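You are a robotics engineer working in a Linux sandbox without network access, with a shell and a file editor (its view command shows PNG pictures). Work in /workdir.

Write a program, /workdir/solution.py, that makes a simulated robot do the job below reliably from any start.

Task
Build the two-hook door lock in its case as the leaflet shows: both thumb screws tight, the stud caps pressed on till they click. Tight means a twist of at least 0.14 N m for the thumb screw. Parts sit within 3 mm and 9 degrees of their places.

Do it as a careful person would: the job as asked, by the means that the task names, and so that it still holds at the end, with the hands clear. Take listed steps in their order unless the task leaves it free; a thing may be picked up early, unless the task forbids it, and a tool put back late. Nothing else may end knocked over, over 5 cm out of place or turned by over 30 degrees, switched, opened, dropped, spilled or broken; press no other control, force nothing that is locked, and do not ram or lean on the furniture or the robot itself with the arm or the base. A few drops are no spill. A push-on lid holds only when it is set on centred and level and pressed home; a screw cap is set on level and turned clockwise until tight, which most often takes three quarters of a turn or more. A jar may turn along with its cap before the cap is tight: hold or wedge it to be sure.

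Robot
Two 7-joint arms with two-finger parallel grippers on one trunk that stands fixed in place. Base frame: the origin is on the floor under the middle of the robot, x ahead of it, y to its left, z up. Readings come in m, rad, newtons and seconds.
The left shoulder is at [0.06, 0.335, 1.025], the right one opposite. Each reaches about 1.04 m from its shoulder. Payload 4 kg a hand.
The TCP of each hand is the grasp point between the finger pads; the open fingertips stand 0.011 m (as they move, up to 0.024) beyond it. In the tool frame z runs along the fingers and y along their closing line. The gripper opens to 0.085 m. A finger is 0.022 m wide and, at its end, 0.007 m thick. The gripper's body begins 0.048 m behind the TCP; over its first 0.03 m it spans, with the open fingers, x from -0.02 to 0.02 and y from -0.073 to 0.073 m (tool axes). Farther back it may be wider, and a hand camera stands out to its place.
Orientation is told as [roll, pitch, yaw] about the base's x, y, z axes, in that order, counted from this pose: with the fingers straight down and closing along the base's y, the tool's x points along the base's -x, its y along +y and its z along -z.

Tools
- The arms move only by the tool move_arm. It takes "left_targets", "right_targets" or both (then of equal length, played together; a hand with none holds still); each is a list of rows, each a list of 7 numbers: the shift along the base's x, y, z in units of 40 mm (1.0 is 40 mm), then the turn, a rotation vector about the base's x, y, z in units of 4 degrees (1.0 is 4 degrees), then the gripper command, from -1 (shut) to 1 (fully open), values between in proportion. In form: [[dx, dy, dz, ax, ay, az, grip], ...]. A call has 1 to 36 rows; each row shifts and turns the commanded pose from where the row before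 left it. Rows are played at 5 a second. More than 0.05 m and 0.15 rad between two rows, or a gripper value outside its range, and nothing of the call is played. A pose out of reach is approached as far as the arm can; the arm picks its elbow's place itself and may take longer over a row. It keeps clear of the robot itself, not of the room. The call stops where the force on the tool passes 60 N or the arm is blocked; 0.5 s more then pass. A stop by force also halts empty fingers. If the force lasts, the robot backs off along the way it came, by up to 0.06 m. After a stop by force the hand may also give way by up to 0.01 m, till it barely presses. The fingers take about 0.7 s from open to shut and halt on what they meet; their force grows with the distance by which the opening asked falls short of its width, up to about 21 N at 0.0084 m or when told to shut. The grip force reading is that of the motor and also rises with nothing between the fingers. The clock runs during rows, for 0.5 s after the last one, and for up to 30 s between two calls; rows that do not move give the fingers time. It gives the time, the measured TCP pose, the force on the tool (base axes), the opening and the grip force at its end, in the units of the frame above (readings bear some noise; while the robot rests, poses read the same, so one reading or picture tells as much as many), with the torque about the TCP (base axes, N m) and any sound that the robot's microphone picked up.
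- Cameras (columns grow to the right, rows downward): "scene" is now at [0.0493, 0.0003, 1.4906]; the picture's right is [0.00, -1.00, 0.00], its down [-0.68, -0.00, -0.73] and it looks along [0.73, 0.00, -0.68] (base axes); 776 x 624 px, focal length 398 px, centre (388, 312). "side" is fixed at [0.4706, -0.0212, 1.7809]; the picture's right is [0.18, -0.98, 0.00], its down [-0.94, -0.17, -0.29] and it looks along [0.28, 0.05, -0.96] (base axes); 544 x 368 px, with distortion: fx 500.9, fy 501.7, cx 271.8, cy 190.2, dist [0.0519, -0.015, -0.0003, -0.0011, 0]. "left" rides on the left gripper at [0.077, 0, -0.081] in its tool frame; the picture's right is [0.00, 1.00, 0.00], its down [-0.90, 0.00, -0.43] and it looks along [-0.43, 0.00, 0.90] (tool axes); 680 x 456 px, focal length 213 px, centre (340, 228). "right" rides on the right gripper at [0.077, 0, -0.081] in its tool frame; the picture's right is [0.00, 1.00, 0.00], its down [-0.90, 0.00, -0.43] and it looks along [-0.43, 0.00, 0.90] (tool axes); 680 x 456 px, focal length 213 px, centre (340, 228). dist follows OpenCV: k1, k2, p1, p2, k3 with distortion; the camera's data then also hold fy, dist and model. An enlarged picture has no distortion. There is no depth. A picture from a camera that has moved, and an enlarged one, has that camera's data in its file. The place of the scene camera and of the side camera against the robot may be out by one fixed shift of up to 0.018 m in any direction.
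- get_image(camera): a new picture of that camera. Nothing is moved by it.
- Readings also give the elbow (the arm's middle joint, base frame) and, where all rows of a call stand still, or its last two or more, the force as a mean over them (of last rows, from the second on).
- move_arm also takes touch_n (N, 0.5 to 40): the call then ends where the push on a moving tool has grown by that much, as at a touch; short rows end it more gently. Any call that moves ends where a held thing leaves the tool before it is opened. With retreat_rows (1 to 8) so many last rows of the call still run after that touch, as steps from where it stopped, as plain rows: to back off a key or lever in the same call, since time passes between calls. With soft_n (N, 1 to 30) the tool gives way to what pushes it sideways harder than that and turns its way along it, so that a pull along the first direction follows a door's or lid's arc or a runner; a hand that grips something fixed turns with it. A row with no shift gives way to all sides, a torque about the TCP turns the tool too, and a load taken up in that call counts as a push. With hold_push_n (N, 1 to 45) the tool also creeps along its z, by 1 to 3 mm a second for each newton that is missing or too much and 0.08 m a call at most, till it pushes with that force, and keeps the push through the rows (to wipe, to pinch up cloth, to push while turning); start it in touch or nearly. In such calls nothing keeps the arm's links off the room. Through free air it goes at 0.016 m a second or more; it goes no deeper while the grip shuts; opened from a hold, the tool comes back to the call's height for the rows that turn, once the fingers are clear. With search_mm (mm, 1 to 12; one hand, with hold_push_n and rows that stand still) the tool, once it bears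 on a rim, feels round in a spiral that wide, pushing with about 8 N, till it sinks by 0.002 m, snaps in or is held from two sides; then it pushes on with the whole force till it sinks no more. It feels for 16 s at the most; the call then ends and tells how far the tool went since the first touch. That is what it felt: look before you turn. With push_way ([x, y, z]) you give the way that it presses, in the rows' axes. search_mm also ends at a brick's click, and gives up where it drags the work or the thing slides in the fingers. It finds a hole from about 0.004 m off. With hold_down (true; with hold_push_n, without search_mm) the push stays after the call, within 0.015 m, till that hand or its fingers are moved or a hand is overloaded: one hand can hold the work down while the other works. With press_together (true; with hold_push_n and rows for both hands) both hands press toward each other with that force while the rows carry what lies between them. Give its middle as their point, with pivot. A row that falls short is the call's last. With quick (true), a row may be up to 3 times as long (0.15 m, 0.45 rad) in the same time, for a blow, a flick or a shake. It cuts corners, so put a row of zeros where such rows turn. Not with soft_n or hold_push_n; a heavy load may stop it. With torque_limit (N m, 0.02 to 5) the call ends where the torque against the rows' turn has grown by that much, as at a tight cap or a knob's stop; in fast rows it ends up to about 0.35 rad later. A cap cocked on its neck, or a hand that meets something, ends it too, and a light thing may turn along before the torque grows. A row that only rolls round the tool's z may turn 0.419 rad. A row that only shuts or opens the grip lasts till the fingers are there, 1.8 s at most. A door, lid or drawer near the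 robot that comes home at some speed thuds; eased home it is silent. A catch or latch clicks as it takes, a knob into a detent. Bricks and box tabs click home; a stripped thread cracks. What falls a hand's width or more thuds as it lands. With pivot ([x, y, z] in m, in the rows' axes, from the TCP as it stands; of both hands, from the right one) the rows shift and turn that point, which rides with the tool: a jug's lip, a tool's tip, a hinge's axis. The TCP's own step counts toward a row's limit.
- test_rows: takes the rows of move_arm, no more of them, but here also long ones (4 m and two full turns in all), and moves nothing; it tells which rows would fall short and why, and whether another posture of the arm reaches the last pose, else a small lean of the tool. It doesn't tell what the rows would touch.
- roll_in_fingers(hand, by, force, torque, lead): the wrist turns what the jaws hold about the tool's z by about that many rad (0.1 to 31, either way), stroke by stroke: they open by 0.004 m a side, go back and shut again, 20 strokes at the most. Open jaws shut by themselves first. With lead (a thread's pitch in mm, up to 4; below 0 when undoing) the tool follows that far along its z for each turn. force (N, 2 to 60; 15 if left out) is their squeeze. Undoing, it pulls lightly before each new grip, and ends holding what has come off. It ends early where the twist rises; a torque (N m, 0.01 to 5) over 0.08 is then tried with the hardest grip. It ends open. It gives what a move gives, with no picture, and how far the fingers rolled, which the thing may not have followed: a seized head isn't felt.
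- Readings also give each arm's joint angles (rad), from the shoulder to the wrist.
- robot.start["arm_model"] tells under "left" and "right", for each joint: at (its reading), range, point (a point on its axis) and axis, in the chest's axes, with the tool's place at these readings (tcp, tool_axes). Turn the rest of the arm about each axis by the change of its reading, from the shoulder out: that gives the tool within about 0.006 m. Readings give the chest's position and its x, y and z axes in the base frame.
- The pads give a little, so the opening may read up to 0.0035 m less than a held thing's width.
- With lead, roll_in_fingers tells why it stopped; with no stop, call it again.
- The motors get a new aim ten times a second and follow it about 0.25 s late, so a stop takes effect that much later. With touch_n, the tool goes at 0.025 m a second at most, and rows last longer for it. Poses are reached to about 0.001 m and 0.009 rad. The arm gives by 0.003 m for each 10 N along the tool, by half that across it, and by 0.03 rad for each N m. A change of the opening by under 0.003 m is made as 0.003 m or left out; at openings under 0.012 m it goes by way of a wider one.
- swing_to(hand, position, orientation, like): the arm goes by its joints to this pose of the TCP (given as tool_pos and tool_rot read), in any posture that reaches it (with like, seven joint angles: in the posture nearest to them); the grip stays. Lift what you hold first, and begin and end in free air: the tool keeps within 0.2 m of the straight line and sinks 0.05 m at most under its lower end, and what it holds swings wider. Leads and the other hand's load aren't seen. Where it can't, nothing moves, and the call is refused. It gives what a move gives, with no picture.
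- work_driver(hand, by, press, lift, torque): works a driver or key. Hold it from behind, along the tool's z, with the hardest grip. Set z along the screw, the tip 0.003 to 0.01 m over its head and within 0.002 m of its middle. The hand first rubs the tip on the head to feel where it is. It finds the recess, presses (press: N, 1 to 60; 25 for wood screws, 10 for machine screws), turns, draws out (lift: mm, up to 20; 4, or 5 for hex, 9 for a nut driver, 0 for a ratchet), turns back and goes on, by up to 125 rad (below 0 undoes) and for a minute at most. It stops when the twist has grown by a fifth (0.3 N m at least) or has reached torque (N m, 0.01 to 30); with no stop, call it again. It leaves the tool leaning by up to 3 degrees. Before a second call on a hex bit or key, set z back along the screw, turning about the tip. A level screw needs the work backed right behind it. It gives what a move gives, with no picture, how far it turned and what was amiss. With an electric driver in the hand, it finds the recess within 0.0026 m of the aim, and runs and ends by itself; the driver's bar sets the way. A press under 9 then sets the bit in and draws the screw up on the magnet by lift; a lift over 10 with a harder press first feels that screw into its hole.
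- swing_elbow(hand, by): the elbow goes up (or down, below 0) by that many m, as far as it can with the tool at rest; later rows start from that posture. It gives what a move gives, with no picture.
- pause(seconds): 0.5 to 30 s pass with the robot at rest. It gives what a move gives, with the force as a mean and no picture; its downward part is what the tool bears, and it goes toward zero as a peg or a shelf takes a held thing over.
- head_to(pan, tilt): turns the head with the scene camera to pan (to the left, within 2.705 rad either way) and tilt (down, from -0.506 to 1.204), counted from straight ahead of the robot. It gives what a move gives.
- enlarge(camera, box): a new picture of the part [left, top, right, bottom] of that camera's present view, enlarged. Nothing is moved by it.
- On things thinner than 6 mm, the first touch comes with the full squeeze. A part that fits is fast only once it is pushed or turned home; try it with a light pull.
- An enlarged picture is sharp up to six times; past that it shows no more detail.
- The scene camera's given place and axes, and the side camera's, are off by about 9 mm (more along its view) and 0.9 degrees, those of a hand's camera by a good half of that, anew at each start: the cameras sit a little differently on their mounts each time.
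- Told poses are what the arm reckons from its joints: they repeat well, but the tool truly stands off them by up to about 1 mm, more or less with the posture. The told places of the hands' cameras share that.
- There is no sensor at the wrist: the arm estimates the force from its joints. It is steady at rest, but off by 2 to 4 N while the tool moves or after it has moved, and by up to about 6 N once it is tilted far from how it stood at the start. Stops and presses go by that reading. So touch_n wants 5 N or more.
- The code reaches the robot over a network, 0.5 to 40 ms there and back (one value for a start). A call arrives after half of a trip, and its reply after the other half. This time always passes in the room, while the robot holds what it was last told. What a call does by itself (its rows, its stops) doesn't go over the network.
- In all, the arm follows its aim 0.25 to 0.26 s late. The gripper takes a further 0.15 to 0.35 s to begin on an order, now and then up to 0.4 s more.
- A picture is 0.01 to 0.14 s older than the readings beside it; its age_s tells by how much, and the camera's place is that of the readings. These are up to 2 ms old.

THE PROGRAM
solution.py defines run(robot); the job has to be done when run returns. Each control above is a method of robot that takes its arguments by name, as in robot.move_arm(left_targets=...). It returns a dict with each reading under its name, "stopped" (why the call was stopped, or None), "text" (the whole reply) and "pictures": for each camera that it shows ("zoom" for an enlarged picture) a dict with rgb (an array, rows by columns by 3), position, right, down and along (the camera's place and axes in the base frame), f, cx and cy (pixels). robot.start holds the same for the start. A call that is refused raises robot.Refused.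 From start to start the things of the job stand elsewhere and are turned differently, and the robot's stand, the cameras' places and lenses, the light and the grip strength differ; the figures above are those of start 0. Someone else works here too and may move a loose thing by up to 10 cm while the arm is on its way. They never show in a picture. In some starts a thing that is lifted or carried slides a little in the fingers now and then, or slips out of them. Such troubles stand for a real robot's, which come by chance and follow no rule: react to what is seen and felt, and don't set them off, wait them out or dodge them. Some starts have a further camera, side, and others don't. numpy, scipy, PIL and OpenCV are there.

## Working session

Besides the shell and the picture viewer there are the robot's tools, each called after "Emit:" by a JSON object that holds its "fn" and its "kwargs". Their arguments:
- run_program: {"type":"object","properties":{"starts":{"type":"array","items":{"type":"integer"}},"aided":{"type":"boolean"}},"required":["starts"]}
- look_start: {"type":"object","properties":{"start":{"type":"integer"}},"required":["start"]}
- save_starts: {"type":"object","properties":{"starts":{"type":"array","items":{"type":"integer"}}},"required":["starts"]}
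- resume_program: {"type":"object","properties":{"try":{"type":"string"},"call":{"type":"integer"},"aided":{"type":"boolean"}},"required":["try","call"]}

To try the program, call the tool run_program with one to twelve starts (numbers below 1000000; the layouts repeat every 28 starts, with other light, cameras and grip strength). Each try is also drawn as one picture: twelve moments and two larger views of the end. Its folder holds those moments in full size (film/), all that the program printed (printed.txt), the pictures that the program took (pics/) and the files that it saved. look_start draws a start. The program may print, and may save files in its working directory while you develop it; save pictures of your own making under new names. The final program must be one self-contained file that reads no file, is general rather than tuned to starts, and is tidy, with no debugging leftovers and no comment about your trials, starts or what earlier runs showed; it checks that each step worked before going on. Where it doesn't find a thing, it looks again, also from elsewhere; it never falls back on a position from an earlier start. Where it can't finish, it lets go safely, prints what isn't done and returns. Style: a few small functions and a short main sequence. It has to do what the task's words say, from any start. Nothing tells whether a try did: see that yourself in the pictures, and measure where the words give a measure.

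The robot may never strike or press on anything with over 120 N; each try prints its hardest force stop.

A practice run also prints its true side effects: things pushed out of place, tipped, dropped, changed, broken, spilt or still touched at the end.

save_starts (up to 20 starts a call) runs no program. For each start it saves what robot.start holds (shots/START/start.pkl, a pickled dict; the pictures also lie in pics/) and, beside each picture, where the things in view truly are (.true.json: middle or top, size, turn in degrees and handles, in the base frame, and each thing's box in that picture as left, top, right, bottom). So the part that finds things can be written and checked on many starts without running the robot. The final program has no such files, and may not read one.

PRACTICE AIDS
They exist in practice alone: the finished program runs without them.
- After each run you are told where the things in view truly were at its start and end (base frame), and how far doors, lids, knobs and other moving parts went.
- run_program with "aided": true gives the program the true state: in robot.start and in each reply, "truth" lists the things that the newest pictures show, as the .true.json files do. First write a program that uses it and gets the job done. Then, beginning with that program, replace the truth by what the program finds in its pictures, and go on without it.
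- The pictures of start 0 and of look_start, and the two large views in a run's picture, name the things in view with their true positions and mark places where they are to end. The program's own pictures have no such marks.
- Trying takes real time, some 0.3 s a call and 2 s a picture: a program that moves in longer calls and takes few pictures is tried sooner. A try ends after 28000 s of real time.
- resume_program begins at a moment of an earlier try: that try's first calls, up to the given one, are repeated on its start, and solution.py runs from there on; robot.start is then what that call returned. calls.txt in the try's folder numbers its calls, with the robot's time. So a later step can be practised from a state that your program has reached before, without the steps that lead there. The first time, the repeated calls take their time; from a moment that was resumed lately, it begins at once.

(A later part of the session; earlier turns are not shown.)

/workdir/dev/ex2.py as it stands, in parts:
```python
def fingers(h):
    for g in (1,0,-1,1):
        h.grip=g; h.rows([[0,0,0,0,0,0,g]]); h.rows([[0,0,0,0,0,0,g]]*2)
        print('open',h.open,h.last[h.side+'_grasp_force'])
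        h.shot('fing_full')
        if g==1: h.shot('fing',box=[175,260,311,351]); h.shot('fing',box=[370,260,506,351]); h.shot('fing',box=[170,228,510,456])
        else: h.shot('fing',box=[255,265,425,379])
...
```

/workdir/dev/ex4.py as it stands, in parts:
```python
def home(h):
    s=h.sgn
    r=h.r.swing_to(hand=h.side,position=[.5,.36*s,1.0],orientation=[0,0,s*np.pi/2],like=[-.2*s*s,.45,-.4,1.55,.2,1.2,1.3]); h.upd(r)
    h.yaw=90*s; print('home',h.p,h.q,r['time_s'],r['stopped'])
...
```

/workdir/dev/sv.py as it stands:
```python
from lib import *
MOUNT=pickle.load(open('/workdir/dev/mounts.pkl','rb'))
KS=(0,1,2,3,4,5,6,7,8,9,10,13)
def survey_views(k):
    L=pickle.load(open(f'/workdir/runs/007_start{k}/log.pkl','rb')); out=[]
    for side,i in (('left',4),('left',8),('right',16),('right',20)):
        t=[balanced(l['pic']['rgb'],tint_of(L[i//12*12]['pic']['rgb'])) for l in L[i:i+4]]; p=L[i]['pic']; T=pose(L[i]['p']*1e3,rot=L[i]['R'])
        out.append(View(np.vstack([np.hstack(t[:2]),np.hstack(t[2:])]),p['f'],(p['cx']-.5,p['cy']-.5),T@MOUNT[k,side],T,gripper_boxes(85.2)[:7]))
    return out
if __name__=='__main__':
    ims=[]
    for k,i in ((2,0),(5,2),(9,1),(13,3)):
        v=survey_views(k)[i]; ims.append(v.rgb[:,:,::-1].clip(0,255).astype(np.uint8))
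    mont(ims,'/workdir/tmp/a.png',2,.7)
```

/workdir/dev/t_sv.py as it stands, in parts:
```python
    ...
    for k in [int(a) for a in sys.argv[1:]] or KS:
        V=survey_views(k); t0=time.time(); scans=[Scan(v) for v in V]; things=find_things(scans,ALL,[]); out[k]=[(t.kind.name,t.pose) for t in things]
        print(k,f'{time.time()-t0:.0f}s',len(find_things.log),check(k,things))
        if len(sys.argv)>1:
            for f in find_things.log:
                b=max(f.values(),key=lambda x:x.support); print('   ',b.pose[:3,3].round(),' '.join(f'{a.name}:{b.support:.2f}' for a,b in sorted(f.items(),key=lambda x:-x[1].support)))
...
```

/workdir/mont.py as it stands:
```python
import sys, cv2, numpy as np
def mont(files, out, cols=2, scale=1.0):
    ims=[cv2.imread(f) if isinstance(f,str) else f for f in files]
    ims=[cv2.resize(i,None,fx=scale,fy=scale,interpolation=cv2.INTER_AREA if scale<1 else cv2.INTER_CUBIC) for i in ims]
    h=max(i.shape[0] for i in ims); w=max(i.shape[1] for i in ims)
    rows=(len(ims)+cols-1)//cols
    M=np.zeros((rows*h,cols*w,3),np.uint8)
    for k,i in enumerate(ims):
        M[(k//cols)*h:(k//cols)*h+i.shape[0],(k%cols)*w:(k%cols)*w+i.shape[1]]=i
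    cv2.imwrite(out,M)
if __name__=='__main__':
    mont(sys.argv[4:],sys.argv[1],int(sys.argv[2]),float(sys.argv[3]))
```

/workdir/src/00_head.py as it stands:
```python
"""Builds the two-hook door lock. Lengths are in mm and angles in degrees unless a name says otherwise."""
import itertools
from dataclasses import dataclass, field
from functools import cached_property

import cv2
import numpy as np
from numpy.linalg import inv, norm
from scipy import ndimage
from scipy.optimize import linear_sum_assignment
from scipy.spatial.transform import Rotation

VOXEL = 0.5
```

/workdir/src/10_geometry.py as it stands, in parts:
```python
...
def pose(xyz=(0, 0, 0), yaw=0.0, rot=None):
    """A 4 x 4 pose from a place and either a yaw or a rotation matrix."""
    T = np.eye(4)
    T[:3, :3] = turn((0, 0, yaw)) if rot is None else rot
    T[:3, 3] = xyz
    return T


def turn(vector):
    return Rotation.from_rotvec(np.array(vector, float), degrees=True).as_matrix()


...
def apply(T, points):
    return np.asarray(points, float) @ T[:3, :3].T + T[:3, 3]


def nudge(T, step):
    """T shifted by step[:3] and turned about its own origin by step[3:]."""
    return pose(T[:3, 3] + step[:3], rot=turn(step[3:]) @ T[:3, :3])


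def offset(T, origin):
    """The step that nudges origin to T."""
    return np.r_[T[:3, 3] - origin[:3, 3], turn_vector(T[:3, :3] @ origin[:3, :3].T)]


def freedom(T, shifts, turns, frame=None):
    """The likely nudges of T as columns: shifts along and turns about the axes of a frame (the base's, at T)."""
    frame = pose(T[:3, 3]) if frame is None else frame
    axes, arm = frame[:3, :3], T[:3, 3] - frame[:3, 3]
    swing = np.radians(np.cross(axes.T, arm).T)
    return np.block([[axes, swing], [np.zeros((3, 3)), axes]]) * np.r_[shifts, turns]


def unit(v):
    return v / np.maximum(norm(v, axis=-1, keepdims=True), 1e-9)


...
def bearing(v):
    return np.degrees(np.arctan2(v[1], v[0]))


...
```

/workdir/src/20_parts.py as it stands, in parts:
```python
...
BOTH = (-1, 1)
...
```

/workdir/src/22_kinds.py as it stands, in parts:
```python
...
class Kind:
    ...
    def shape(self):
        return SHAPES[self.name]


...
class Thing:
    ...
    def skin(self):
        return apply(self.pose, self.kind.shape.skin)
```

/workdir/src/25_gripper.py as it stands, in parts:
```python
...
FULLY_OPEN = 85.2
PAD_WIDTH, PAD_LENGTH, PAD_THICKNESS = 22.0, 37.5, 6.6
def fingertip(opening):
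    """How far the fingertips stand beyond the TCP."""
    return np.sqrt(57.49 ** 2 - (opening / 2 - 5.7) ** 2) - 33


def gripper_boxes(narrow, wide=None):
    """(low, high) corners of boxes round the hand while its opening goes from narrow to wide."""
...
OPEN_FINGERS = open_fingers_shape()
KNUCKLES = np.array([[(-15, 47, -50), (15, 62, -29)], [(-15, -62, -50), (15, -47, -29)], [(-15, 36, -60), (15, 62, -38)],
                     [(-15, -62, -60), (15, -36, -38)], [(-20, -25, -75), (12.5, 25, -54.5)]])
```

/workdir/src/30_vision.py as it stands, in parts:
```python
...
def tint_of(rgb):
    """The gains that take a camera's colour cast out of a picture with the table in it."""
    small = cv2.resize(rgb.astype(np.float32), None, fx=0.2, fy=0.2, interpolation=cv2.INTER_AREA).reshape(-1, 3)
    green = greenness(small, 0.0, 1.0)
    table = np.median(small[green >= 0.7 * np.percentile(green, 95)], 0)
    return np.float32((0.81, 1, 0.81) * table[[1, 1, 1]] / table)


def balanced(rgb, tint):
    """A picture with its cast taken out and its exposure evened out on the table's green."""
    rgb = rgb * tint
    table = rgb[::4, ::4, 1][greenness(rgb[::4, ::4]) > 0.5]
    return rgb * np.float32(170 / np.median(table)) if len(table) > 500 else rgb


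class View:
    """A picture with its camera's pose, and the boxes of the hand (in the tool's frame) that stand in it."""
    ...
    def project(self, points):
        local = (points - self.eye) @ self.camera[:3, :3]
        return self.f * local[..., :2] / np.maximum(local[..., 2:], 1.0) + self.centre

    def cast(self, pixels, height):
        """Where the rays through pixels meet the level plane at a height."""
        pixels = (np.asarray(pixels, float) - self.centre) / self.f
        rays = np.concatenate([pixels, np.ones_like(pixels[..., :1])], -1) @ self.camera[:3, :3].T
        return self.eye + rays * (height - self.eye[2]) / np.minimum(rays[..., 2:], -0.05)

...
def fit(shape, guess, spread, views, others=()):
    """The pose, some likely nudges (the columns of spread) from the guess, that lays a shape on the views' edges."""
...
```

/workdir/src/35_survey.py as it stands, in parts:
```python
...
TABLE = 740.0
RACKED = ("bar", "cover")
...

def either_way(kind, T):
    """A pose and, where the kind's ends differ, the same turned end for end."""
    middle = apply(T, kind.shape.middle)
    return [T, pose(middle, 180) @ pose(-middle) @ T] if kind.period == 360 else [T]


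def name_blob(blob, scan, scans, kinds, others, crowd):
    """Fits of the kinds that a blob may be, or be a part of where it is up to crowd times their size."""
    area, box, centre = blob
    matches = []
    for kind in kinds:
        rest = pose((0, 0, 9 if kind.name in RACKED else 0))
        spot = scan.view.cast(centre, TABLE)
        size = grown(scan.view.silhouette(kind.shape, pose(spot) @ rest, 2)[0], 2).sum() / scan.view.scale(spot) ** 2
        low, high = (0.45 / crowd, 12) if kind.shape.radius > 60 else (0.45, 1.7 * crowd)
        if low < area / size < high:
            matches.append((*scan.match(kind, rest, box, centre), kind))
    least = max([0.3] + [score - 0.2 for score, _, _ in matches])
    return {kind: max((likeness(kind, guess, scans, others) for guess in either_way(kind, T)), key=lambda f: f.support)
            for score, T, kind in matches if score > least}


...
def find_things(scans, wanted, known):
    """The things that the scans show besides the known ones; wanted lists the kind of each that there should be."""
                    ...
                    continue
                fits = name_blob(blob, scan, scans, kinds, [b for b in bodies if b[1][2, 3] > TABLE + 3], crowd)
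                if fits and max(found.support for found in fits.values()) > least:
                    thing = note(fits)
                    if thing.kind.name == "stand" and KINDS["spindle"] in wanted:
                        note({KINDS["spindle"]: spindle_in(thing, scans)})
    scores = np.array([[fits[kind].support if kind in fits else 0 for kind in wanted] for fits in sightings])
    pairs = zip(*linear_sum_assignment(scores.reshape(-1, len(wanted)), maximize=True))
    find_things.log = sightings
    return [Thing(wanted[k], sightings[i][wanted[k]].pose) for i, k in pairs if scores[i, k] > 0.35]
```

```bash
cd /workdir
python - <<'E'
s=open('src/35_survey.py').read()
a=s.index('def either_way'); b=s.index('def name_blob')
s=s[:a]+'''def variants(kind, T, view):
    """The poses that look much like T in a view: turned end for end, and lower down for what may be off its rack."""
    middle = apply(T, kind.shape.middle)
    places = [view.cast(view.project(middle), middle[2] - drop) for drop in ((0, 8) if kind.name in RACKED else (0,))]
    return [pose(place, yaw) @ pose(-middle) @ T for place in places for yaw in ((0, 180) if kind.period == 360 else (0,))]


'''+s[b:]
s=s.replace('for guess in either_way(kind, T)), key=lambda f: f.support)','for guess in variants(kind, T, scan.view)),\n                      key=lambda found: found.support)')
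s=s.replace('''    find_things.log = sightings
''','')
s+='''

class Table:
    """A map of the table's top, and the leaflet that stands at its back."""
    CELL, CORNER, SIZE = 4.0, np.array([380.0, -760.0]), (170, 380)

    def __init__(self, scans, things):
        cells = np.stack(np.indices(self.SIZE), -1).reshape(-1, 2) * self.CELL + self.CORNER
        points = np.c_[cells, np.full(len(cells), TABLE)]
        top = self.covered([thing.skin for thing in things])
        for scan in scans:
            pixels = scan.view.project(points).reshape(*self.SIZE, 2).astype(np.float32)
            top |= cv2.remap(scan.green.astype(np.uint8), pixels, None, cv2.INTER_NEAREST) > 0
        patches = ndimage.label(ndimage.binary_opening(ndimage.binary_closing(top, iterations=2), iterations=3))[0]
        self.top = ndimage.binary_fill_holes(patches == np.bincount(patches[patches > 0]).argmax())
        columns = np.flatnonzero(self.top.any(0))[6:-6:2]
        edge = np.c_[self.SIZE[0] - self.top[::-1, columns].argmax(0), columns] * self.CELL + self.CORNER
        self.leaflet = np.concatenate([np.c_[edge + (0.2 * z, 0), np.full(len(edge), TABLE + z)] for z in range(0, 300, 12)])

    def cells(self, points):
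        index = np.clip(np.round((points[..., :2] - self.CORNER) / self.CELL).astype(int), 0, np.array(self.SIZE) - 1)
        return index[..., 0], index[..., 1]

    def covered(self, clouds):
        grid = np.zeros(self.SIZE, bool)
        for points in clouds:
            grid[self.cells(points)] = True
        return grid

    def room(self, clouds, points):
        """How far each of the points is from the table's edge and from the clouds of points."""
        return self.CELL * ndimage.distance_transform_edt(self.top & ~self.covered(clouds))[self.cells(points)]
'''
open('src/35_survey.py','w').write(s)
s=open('dev/t_sv.py').read()
s=s.replace("len(find_things.log),","").replace("out[k]=[(t.kind.name,t.pose) for t in things]","tb=Table(scans,things); out[k]=([(t.kind.name,t.pose) for t in things],tb.top,tb.leaflet)")
a=s.index("            for f in find_things.log"); b=s.index("            ims=[]")
s=s[:a]+s[b:]
open('dev/t_sv.py','w').write(s)
E
cat > src/40_hand.py <<'E'
# ---------------------------------------------------------------- the hands

DOWN = np.diag([-1.0, 1.0, -1.0])
STILL = np.zeros(6)
PICTURE = np.array([680, 456])
POSTURE = [-0.35, 0.39, -0.4, 1.56, 0.16, 1.22, 0.0]
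UPPER_ARM, FOREARM, WRIST, REACH = 421.0, 314.4, 309.5, 727.0
HOVER = 55.0


class Trouble(Exception):
    """A step that did not work out."""


def tool_pose(x, y, z, yaw, pitch=0.0, roll=0.0):
    """The tool at a place, tipped from straight down about its own level axes and then yawed."""
    return pose((x, y, z), rot=turn((0, 0, yaw)) @ turn((roll, pitch, 0)) @ DOWN)


def raised(T, by):
    return pose((0, 0, by)) @ T


class Hand:
    """One arm with its gripper and camera."""

    def __init__(self, robot, side, sign):
        self.robot, self.side, self.sign = robot, side, sign
        self.shoulder = 1000 * np.array(robot.start["chest position"]) + (60, 335 * sign, 0)
        self.home = tool_pose(500, 450 * sign, 1000, 180)
        self.asked, self.level, self.heard = FULLY_OPEN, 0.0, ""
        self.call("swing_to", hand=side, position=list(self.home[:3, 3] / 1000), orientation=[0, 0, sign * np.pi], like=POSTURE)

    def call(self, control, **arguments):
        reply = getattr(self.robot, control)(**arguments)
        rot = Rotation.from_euler("xyz", reply[self.side + "_tool_rot"]).as_matrix() @ DOWN
        self.tool = self.aim = raised(pose(1000 * np.array(reply[self.side + "_tool_pos"]), rot=rot), self.level)
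        self.opening, self.force = 1000 * reply[self.side + "_opening"], np.array(reply[self.side + "_force"])
        self.heard += " ".join(line for line in reply["text"].splitlines() if "sound" in line)
        return reply

    def relevel(self, by):
        """Corrects the heights that the arm tells."""
        self.level, self.tool, self.aim = self.level + by, raised(self.tool, by), raised(self.aim, by)

    def stance(self, T):
        """The arguments of tool_pose for T, with the yaw in the span that this wrist can turn through."""
        lean = unit(T[:2, 2]) * np.degrees(np.arccos(np.clip(-T[2, 2], -1, 1)))
        tipping = np.array([lean[1], -lean[0], 0])
        yaw, outward = bearing(-(turn(-tipping) @ T[:3, 0])), bearing(T[:3, 3] - self.shoulder)
        roll, pitch, _ = turn((0, 0, -yaw)) @ tipping
        return np.r_[T[:3, 3], outward + self.sign * (self.sign * (yaw - outward) % 360), pitch, roll]

    def strain(self, tools):
        """A cost for working at each of many poses, which is infinite where the arm can't."""
        place, along = tools[..., :3, 3] - self.shoulder, tools[..., :3, 2]
        wrist = place - WRIST * along
        span = np.hypot(wrist[..., 0], wrist[..., 1])
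        stretch = np.maximum(norm(wrist, axis=-1), np.hypot(span, wrist[..., 2] + HOVER))
        elbow = np.arccos(np.clip((FOREARM ** 2 + stretch ** 2 - UPPER_ARM ** 2) / (2 * FOREARM * stretch), -1, 1))
        slope = np.arctan2(wrist[..., 2] + HOVER, span) - elbow
        bend = np.cos(slope) * np.sum(wrist[..., :2] * along[..., :2], -1) / span + np.sin(slope) * along[..., 2]
        twist = np.degrees(np.arccos(np.sum(unit(place[..., :2]) * unit(tools[..., 1::-1, 1]) * (1, -1), -1).clip(-1, 1)))
        across = -self.sign * tools[..., 1, 3]
        cost = (np.maximum(stretch - 705, 0) / 12 + np.maximum(35 - twist, 0) / 8 + np.maximum(across - 100, 0) / 60)
        return np.where((stretch < REACH) & (bend > -0.36) & (twist > 20) & (across < 240), cost, np.inf)

    def within_reach(self, T):
        wrist = apply(T, (0, 0, -WRIST)) - self.shoulder
        beyond = norm(wrist[:2]) - np.sqrt((REACH + 2) ** 2 - wrist[2] ** 2)
        return pose((*(-max(beyond, 0) * unit(wrist[:2])), 0)) @ T

    def steps(self, *goals, stride=38.0):
        """Short nudges that take the tool by way of the goals."""
        steps, here, start = [], self.aim, self.stance(self.aim)
        for end in map(self.stance, goals):
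            count = int(np.ceil(max(norm((end - start)[:3]) / stride, norm((end - start)[3:]) / 7.5) - 0.01))
            for stance in np.linspace(start, end, count + 1)[1:]:
                there = self.within_reach(tool_pose(*stance))
                pieces = int(norm(offset(there, here)[:3]) / 48) + 1
                steps += [offset(there, here) / pieces] * pieces
                here, start = there, end
        return steps

    def play(self, steps, **options):
        """Plays nudges of the tool as rows, and tells whether they were stopped."""
        for first in range(0, len(steps), 36):
            aim, rows = self.aim, []
            for step in steps[first:first + 36]:
                aim = nudge(aim, step)
                rows.append([float(v) for v in (*step[:3] / 40, *step[3:] / 4, 2 * self.asked / FULLY_OPEN - 1)])
            if self.call("move_arm", **{self.side + "_targets": rows}, **options)["stopped"]:
                return True
            self.aim = aim
        return False

    def move(self, *goals, stride=38.0, first=()):
        """Goes through free air by way of the goals and comes to rest."""
        stopped = self.play(self.steps(*goals, stride=stride) + [STILL] * 2)
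        miss = offset(self.tool, self.within_reach(goals[-1]))
        if stopped or norm(miss[:3]) > 5 or norm(miss[3:]) > 3:
            self.aim = self.tool
            raise Trouble(f"the {self.side} hand did not get to where it was sent")

    def feel(self, down, force=6.0, stride=2.0):
        """Goes slowly down by up to some way, and tells whether something was touched."""
        count = int(down / stride) + 1
        return self.play([np.array([0, 0, -down / count, 0, 0, 0])] * count, touch_n=force)

    def trim(self, goal, within):
        """Settles on a goal nearby. The arm ignores very short steps, so it makes those as a step out and one back."""
        least = np.array([2, 2, 2, 1.3, 1.3, 1.3])
        for _ in range(5):
            miss = offset(goal, self.tool)
            wrong = np.abs(miss) > within
            if not wrong.any():
                return
            change = wrong * (miss - 0.4 * np.clip(miss, -0.7, 0.7))
            out = np.where(np.abs(change) < least, -np.sign(change) * least, 0)
            if self.play([out, change - out, STILL, STILL]):
                raise Trouble(f"the {self.side} hand was stopped")

    def open_to(self, opening):
        self.asked = float(np.clip(opening, 0, FULLY_OPEN))
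        self.play([STILL] * 3)

    def picture(self, box=None):
        if box is None:
            return self.robot.get_image(camera=self.side)["pictures"][self.side]
        return self.robot.enlarge(camera=self.side, box=[int(v) for v in box])["pictures"]["zoom"]

    def gauge_camera(self):
        """Finds how the camera sits on the hand from where it shows the open fingers."""
        self.move(tool_pose(650, 300 * self.sign, 920, 270 * self.sign))
        whole = self.picture()
        self.f, self.tint = whole["f"], tint_of(whole["rgb"])
        close = [self.picture(box) for box in ((140, 240, 310, 354), (370, 240, 540, 354), (255, 342, 425, 456))]
        told = pose(1000 * np.array(whole["position"]), rot=np.array([whole["right"], whole["down"], whole["along"]]).T)
        self.mount, here = inv(self.tool) @ told, np.eye(4)
        for pictures, shift in (([whole], 5.0), ([whole] + close, 1.5), (close, 1.0)):
            views = [View(p["rgb"].astype(np.float32), p["f"], (p["cx"] - 0.5, p["cy"] - 0.5), self.mount, here, KNUCKLES)
                     for p in pictures]
            found = fit(OPEN_FINGERS, here, freedom(here, [shift] * 3, [0.7] * 3), views)
            self.mount = inv(found.pose) @ self.mount
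        return found.support

    def view(self, boxes):
        """A view put together from rows of enlarged pictures."""
        pictures = [[self.picture(box) for box in row] for row in boxes]
        rgb = np.vstack([np.hstack([balanced(p["rgb"], self.tint) for p in row]) for row in pictures])
        first = pictures[0][0]
        return View(rgb, first["f"], (first["cx"] - 0.5, first["cy"] - 0.5), self.tool @ self.mount, self.tool,
                    gripper_boxes(self.opening)[:7])

    def overlook(self):
        return self.view([[(u, v, u + 255, v + 171) for u in (85, 340)] for v in (0, 171)])

    def look(self, points, margin=8.0):
        """An enlarged view of the points, with a margin round them."""
        local = apply(inv(self.tool @ self.mount), points)
        depth = np.maximum(local[:, 2:], 20)
        pixels, rim = self.f * local[:, :2] / depth + PICTURE / 2, self.f * margin / depth
        low, high = np.clip([(pixels - rim).min(0), (pixels + rim).max(0)], 0, PICTURE)
        size = PICTURE * np.clip(((high - low) / PICTURE).max(), 0.2, 1)
        corner = np.clip((low + high - size) / 2, 0, PICTURE - size)
        return self.view([[np.round(np.r_[corner, corner + size])]])
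E
sed -i 's/, stride=38.0, first=())/, stride=38.0)/' src/40_hand.py
cat > src/50_plan.py <<'E'
# ---------------------------------------------------------------- choosing a hand, a grip and a way

TILTS = (0, 10, -10, 20, -20, 30, -30)
APPROACH, RELEASE = 7.0, 4.0


@dataclass
class Hold:
    """A way to grip a part: the tool's pose in the part's frame with the fingers as deep as they need go."""
    grip: Grip
    tool: np.ndarray
    patch: np.ndarray
    cost: float

    def backed(self, by):
        return self.tool @ pose((0, 0, -by))

    def looseness(self, back):
        """A cost for how little of the pads, and how far from the grip's middle, bears on the part."""
        x, _, z = apply(inv(self.backed(back)), self.patch).T
        bite = np.minimum(PAD_WIDTH / 2 - np.abs(x), fingertip(self.grip.width) - z)
        if bite.max() < 1.7:
            return np.inf
        return 10 / min(bite.max(), 7) + norm(self.patch[bite > 0, :2].mean(0) - self.grip.centre) / 6


def overreach(tool, boxes, points, margin):
    """How far the tool must back off along its axis for its boxes, widened by a margin, to be clear of the points."""
    x, y, z = apply(inv(tool), points).T
    near = (np.abs(x) < 110) & (np.abs(y) < 80) & (z < 30)
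    x, y, z = x[near], np.abs(y[near]), z[near]
    inside = [z[(x > low[0] - margin) & (x < high[0] + margin) & (y > low[1] - margin) & (y < high[1] + margin)] - high[2]
              for low, high in boxes if high[1] > 0]
    return -np.concatenate(inside + [[99.0]]).min()


def clearance(hold, T, points, spare, margin):
    """How far a hold on a part at T must back off to be clear of the table and the points."""
    tool, boxes = T @ hold.tool, gripper_boxes(hold.grip.width, hold.grip.width + spare)
    if tool[2, 2] > -0.45:
        return np.inf
    lowest = np.where(tool[2, :3] > 0, boxes[:, 0], boxes[:, 1]) @ tool[2, :3] + tool[2, 3]
    sunk = (TABLE + np.where(np.arange(len(boxes)) < 6, 0, 6) - lowest).max() / -tool[2, 2]
    return max(sunk, overreach(tool, boxes, points, margin)) + min(1.0, 0.1 * np.ptp(hold.grip.heights))


@cache
def holds_of(kind):
    holds = []
    for grip in kind.grips:
        bearings = range(0, 360, ROUND) if grip.across is None else (grip.across, grip.across + 180)
        (u0, u1), (z0, z1) = grip.span, grip.heights
        for across, shift, tilt in itertools.product(bearings, grip.shifts, TILTS):
            frame = pose((*grip.centre, 0), across - 90)
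            patch = apply(frame, [(u, 0, z) for u in np.arange(u0, u1 + 0.1) for z in np.arange(z0, z1 + 0.1, 0.5)])
            pinch = tool_pose(shift, 0, (z0 + min(z1, z0 + 14)) / 2, 0, tilt)
            tool = frame @ pinch @ pose((0, 0, 8 - fingertip(grip.width)))
            hold = Hold(grip, tool, patch, grip.cost + abs(tilt) / 10 + abs(shift) / 30)
            own = overreach(tool, gripper_boxes(grip.width + 1.5, grip.width + APPROACH), kind.shape.skin, 0)
            hold.tool = hold.backed(max(0, own + 1))
            holds.append(hold)
    return holds


@dataclass
class Plan:
    """A hand, its tool's pose in the part's frame, the width it grips, and where the part is to go."""
    hand: Hand
    tool: np.ndarray
    grip: Grip
    goal: np.ndarray
    cost: float


def around(points, T, radius=230):
    return points[norm(points[:, :2] - T[:2, 3], axis=1) < radius]


def best_plan(hands, kind, start, goals, extra, points):
    """The cheapest way to take a part from start to one of the goals, each with an extra cost, or None."""
    holds = holds_of(kind)
    tools = np.array([hold.tool for hold in holds])
    bounds = np.array([hand.strain(start @ tools) + hand.strain(np.array(goals)[:, None] @ tools) for hand in hands])
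    bounds += np.array([hold.cost for hold in holds]) + np.array(extra)[:, None]
    near_start, near_goal = around(points, start), cache(lambda g: around(points, goals[g]))
    at_start = cache(lambda h: clearance(holds[h], start, near_start, APPROACH, 1.5))
    at_goal = cache(lambda g, h: clearance(holds[h], goals[g], near_goal(g), RELEASE, 0.8))
    start_cost = cache(lambda h: holds[h].looseness(max(0, min(at_start(h), 99))))
    best = None
    for k, g, h in zip(*np.unravel_index(np.argsort(bounds, None)[:6000], bounds.shape)):
        limit = best.cost if best else np.inf
        if not bounds[k, g, h] + 1.4 < limit:
            break
        if bounds[k, g, h] + start_cost(h) < limit:
            back = max(0, min(max(at_start(h), at_goal(g, h)), 99))
            cost = bounds[k, g, h] + holds[h].looseness(back)
            if cost < limit:
                best = Plan(hands[k], holds[h].backed(back), holds[h].grip, goals[g], cost)
    return best


def onward_costs(hands, kind, spots, goal, points):
    """What it would cost to take a part from each of many clear spots to its goal."""
    holds, near = holds_of(kind), around(points, goal)
    costs = np.full(len(spots), np.inf)
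    for hold in holds:
        back = max(0, min(max(clearance(hold, goal, near, RELEASE, 0.8), clearance(hold, spots[0], near[:0], APPROACH, 0)), 99))
        cost, tool = hold.cost + hold.looseness(back), hold.backed(back)
        if cost < np.inf:
            for hand in hands:
                costs = np.minimum(costs, cost + hand.strain(goal @ tool) + hand.strain(spots @ tool))
    return costs


def clear_spots(table, kind, clouds):
    """Places on the table where a part may be set down among the clouds of points, and a cost for each."""
    spots = np.array([pose((x, y, TABLE), yaw) for yaw in range(0, 360, 30)
                      for x in range(510, 790, 20) for y in range(-440, 441, 20)])
    sample = kind.shape.skin[::len(kind.shape.skin) // 150 + 1]
    room = table.room(clouds, sample @ spots[:, :3, :3].transpose(0, 2, 1) + spots[:, None, :3, 3]).min(1)
    return spots[room > 14], np.maximum(40 - room[room > 14], 0) / 5


SITE = np.array([(x, y, 0) for x in np.linspace(-126, 126, 43) for y in np.linspace(-32, 36, 12)] +
                [(x, y, 0) for x in np.linspace(-66, 80, 25) for y in np.linspace(-53, -32, 5)])


def in_the_way(thing, site):
    """How far a thing is from where the lock will take up room with the case at a site."""
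    return cdist(thing.skin[::len(thing.skin) // 60 + 1, :2], apply(site, SITE)[:, :2]).min()


def site_costs(hands, table, case, things):
    """Sites for the case, its present one first, with a cost for the reach and the clearing that each would take."""
    sites = np.array([case.pose] + [pose((x, y, TABLE), side * 90 + yaw) for side in BOTH for yaw in range(-30, 31, 10)
                                    for x in range(550, 720, 10) for y in range(-150, 151, 10)])
    points = SITE @ sites[:, :3, :3].transpose(0, 2, 1) + sites[:, None, :3, 3]
    room = table.room([thing.skin for thing in things if not thing.kind.grips], points).min(1)
    sites, points, room = (values[room > 8] for values in (sites, points, room))
    costs = np.maximum(25 - room, 0) / 6 + np.array([5.0 * (not np.allclose(site, case.pose)) for site in sites])
    for thing in things:
        if thing.kind.grips and thing is not case:
            gap = Table.CELL * ndimage.distance_transform_edt(~table.covered([thing.skin]))[table.cells(points)].min(1)
            costs += np.where(gap < 12, 20 if thing.kind.name == "screw" else 12, np.maximum(35 - gap, 0) / 8)
    for name, *seat in LEAFLET:
        seats = sites[:, :3, :3] @ seat + sites[:, :3, 3]
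        spans = np.array([norm(seats[:, :2] - hand.shoulder[:2], axis=1) for hand in hands])
        costs += np.maximum(spans.min(0) - 690, 0) / (1 if name == "screw" else 6)
        for thing in (thing for thing in things if thing.kind.name == name):
            far = [max(norm(thing.middle[:2] - hand.shoulder[:2]) - 710, 0) / 25 for hand in hands]
            direct = (np.maximum(spans - 680, 0) / 10 + np.array(far)[:, None]).min(0)
            costs += np.minimum(direct, min(far) + 8) / thing.kind.count
    return sites, costs
E
sed -i 's/^from functools import cached_property/from functools import cache, cached_property/; s/^from scipy.spatial.transform/from scipy.spatial.distance import cdist\nfrom scipy.spatial.transform/; s/dataclass, field/dataclass/' src/00_head.py
cat > dev/t_plan.py <<'E'
from lib import *
FOUND=pickle.load(open('/workdir/dev/found.pkl','rb'))
def fake(side,sign):
    h=Hand.__new__(Hand); h.side,h.sign,h.shoulder=side,sign,np.array([60,335*sign,1025.]); return h
hands=[fake('left',1),fake('right',-1)]
def desc(p,start):
    s=p.hand.stance(start@p.tool); return f"{p.hand.side[0]}{p.grip.width:g}/{s[4]:.0f}/{p.cost:.0f}"
def pic(tb,things,site):
    im=np.zeros(tb.SIZE+(3,),np.uint8); im[tb.top]=(60,120,60); im[tb.cells(apply(site,SITE))]=(0,0,255); im[tb.covered([t.skin for t in things])]=255; im[tb.cells(tb.leaflet[:len(tb.leaflet)//25])]=(255,0,255); return im[::-1,::-1][:,40:-20]
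ims=[]
for k in [int(a) for a in sys.argv[1:]] or FOUND:
    t0=time.time(); th,top,leaf=FOUND[k]; things=[Thing(KINDS[n],T) for n,T in th]; tb=Table.__new__(Table); tb.top,tb.leaflet=top,leaf
    case=[t for t in things if t.kind.name=='case'][0]; sites,costs=site_costs(hands,tb,case,things); site=sites[costs.argmin()]; ims.append(pic(tb,things,site))
    pts=lambda me:np.concatenate([t.skin for t in things if t is not me]+[leaf])
    out=[f'{k}: site {site[:2,3].round()} {bearing(site[:3,0]):.0f} c{costs.min():.0f}']
    def relay(t,seat):
        spots,c=clear_spots(tb,t.kind,[u.skin for u in things if u is not t]+[apply(site,SITE)])
        c=c+onward_costs(hands,t.kind,spots,seat,pts(t)); o=np.argsort(c+np.random.default_rng(0).random(len(c)))[:400]
        return best_plan(hands,t.kind,t.pose,spots[o],c[o],pts(t))
    for t in things:
        if t.kind.grips and t is not case and in_the_way(t,site)<10:
            seat=site@pose([s for n,*s in LEAFLET if n==t.kind.name][0]); old=case.pose; keep=things; things=[u for u in things]; p=None
            spots,c=clear_spots(tb,t.kind,[u.skin for u in things if u is not t]+[apply(site,SITE)])
            c=c+onward_costs(hands,t.kind,spots,seat,leaf); o=np.argsort(c+np.random.default_rng(0).random(len(c)))[:400]; p=best_plan(hands,t.kind,t.pose,spots[o],c[o],pts(t))
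            out.append(f'CLEAR {t.kind.name}:'+(desc(p,t.pose) if p else 'NONE'))
            if p: t.pose=p.goal
    if not np.allclose(site,case.pose):
        p=best_plan(hands,case.kind,case.pose,[site],[0],pts(case)); out.append('case:'+(desc(p,case.pose) if p else 'NONE')); case.pose=site
    done=[]
    for name,*seat in LEAFLET:
        kind=KINDS[name]; seat=site@pose(seat); goals=[seat@pose(yaw=a) for a in range(0,360,kind.period)]; opts=[]
        for t in things:
            if t.kind is kind and t not in done:
                p=best_plan(hands,kind,t.pose,goals,[0]*len(goals),pts(t)); opts.append((p.cost if p else 99,t,p))
        c,t,p=min(opts,key=lambda o:o[0])
        if c>14:
            r=relay(t,seat)
            if r and r.cost+4<c:
                out.append(f'RELAY({c:.0f}) '+desc(r,t.pose)); t.pose=r.goal; p=best_plan(hands,kind,t.pose,goals,[0]*len(goals),pts(t))
        out.append(name[:4]+':'+(desc(p,t.pose) if p else 'NONE')); t.pose=p.goal if p else seat; done.append(t)
    print(' '.join(out),f'{time.time()-t0:.0f}s')
mont(ims,'/workdir/tmp/a.png',4,1.4)
E
cd dev && python t_sv.py && python t_plan.py
```

```text
0 23s []
1 11s []
2 12s []
3 11s ['bar off [-0.9  2.9 -2.5] 0']
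4 10s []
5 10s []
6 12s ['hub off [-1.2  3.4  0.5] -1', 'detent off [-1.1  3.5 -0.2] 2']
7 11s []
8 14s []
9 11s []
10 11s []
13 9s []
0: site [600.  50.] 100 c47 CLEAR guide:r18/0/3 CLEAR faceplate:r4/0/3 case:l62/30/13 plun:l12/0/1 dete:l18/0/1 guid:l18/0/2 guid:r18/0/2 hub:l34.8/0/3 hook:l22/0/2 hook:l22/0/3 bar:l13/-0/2 face:r4/0/1 cove:l6/9/10 scre:r19.8/0/1 scre:l19.8/0/1 back:r48/10/3 spin:r8/20/4 leve:r19/0/1 cyli:r17/0/1 hand:r14/0/1 cap:l14/0/1 cap:r14/10/3 3s
1: site [550.  50.] 90 c41 CLEAR guide:l18/0/3 CLEAR faceplate:l4/0/6 case:r62/0/4 plun:l12/0/1 dete:l18/0/1 guid:l18/0/2 guid:l18/20/6 hub:l34.8/0/3 hook:l22/0/2 hook:l22/0/3 bar:l13/-0/2 face:l4/0/1 cove:l6/10/10 scre:r19.8/0/1 scre:l19.8/0/1 back:r48/0/2 spin:r8/10/2 leve:r19/0/1 cyli:r17/20/4 hand:r14/0/1 cap:r14/0/1 cap:r14/10/3 3s
2: site [ 700. -150.] 90 c32 case:r62/0/4 plun:r12/0/1 dete:r18/0/1 guid:r18/0/2 guid:r18/0/2 hub:r34.8/0/3 hook:r22/0/2 hook:l22/20/5 bar:r13/20/5 face:r4/0/1 RELAY(99) l58/-3/8 cove:r58/0/4 scre:r19.8/0/1 scre:r19.8/20/4 back:r48/0/1 spin:r8/10/2 leve:r19/0/1 cyli:r17/20/4 hand:r14/0/1 cap:r14/0/1 cap:r14/-10/3 3s
3: site [600.   0.] 100 c29 CLEAR hook:r22/0/3 case:l62/0/4 plun:l12/0/1 dete:l18/0/1 guid:l18/0/2 guid:l18/0/2 hub:l34.8/-10/6 hook:r22/0/2 hook:l22/0/3 bar:l13/0/2 face:l4/0/1 cove:l58/17/9 scre:r19.8/0/1 scre:r19.8/0/1 back:r48/0/1 spin:r8/10/2 leve:r19/0/1 cyli:r17/0/1 hand:r14/0/2 cap:r14/0/1 cap:r14/30/6 3s
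4: site [ 550. -130.] -90 c31 CLEAR faceplate:r4/0/7 case:r62/0/4 plun:l12/0/1 dete:r16/10/3 guid:r18/0/2 guid:r18/0/3 hub:l34.8/0/3 hook:l22/0/2 hook:l22/0/5 bar:l13/-0/2 face:r4/0/1 cove:l58/20/10 scre:r19.8/0/1 scre:r19.8/0/1 back:r48/0/1 spin:r8/10/2 leve:r19/0/1 cyli:r17/20/4 hand:r14/0/1 cap:r14/0/1 cap:r14/-10/4 2s
5: site [580.  60.] 110 c24 CLEAR faceplate:l4/0/4 case:r62/10/6 plun:l12/0/1 dete:l16/0/1 guid:l18/0/2 guid:l18/20/6 hub:l34.8/0/3 hook:l22/0/2 hook:l22/0/3 bar:l13/0/2 face:l4/0/1 cove:l58/-3/4 scre:r19.8/0/1 scre:r19.8/0/2 back:r48/0/1 spin:r8/10/2 leve:l19/0/1 cyli:r17/0/2 hand:r14/0/1 cap:r14/0/1 cap:r14/0/2 3s
6: site [ 694. -200.] -88 c27 plun:r12/0/2 RELAY(99) l16/0/3 dete:r16/0/1 guid:r18/0/2 guid:r18/20/6 hub:r34.8/0/6 hook:r22/0/2 RELAY(99) r5/-10/13 hook:r22/0/3 bar:r13/-9/5 face:r4/0/1 cove:r6/20/11 scre:r19.8/0/1 scre:r19.8/0/1 back:r48/0/1 spin:r8/10/2 RELAY(99) r40.5/30/8 leve:r19/0/1 cyli:r17/0/1 hand:r14/0/1 cap:r14/0/1 cap:r14/10/2 2s
7: site [550. -70.] -80 c40 CLEAR faceplate:r4/0/4 case:r62/0/4 plun:l12/0/1 dete:r16/0/1 guid:l18/0/2 guid:l18/0/2 hub:l34.8/0/3 hook:l22/0/2 hook:r22/10/6 bar:l13/-0/2 face:r4/0/1 cove:l58/20/10 scre:r19.8/0/1 scre:r19.8/0/1 back:r48/0/1 spin:r8/10/2 leve:r19/30/6 cyli:r17/-10/2 hand:r14/0/1 cap:r14/0/1 cap:r14/30/6 2s
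8: site [ 550. -140.] -80 c40 CLEAR faceplate:r4/0/7 case:r62/0/4 plun:l12/0/2 dete:r16/0/1 guid:r18/0/2 guid:l18/10/5 hub:r34.8/0/3 hook:l22/0/2 hook:r22/0/3 bar:l13/-0/2 face:r4/0/1 cove:l58/20/9 scre:r19.8/0/1 scre:r19.8/-10/2 back:r48/0/1 spin:r8/10/2 leve:NONE cyli:r17/0/1 hand:r14/0/1 cap:r14/-20/4 cap:r14/20/4 2s
9: site [580. -50.] -110 c31 CLEAR faceplate:r4/0/4 case:r62/0/4 plun:l12/0/1 dete:l18/30/5 guid:l18/0/2 guid:l18/0/2 hub:l34.8/0/3 hook:l22/0/2 hook:l22/0/5 bar:l13/-0/2 face:r4/0/1 cove:r6/10/12 scre:r19.8/0/1 scre:r19.8/20/4 back:r48/0/3 spin:r8/10/2 leve:r19/0/1 cyli:r17/0/1 hand:r14/0/1 cap:r14/10/2 cap:r14/20/4 3s
10: site [550. -70.] -90 c27 CLEAR faceplate:r4/0/4 case:r62/0/4 plun:l12/10/3 dete:l16/0/1 guid:l18/0/2 guid:l18/0/2 hub:l34.8/0/3 hook:l22/0/2 hook:l22/0/3 bar:l13/-0/2 face:r4/0/1 cove:l58/-20/9 scre:r19.8/0/1 scre:r19.8/-10/3 back:r48/0/1 spin:r8/10/2 leve:r19/0/1 cyli:r17/0/1 hand:r14/0/1 cap:r14/0/1 cap:r14/20/4 2s
13: site [640. -10.] 90 c27 case:r62/0/4 plun:l12/0/2 dete:l18/0/1 guid:l18/0/2 guid:l18/0/2 hub:l34.8/0/3 hook:l22/0/3 hook:NONE bar:l13/-0/2 face:r4/0/1 cove:l6/20/11 scre:r19.8/0/1 scre:r19.8/10/3 back:r48/0/1 spin:r8/10/2 leve:r19/0/1 cyli:r17/0/1 hand:r14/0/1 cap:r14/0/1 cap:r14/-10/3 3s
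```

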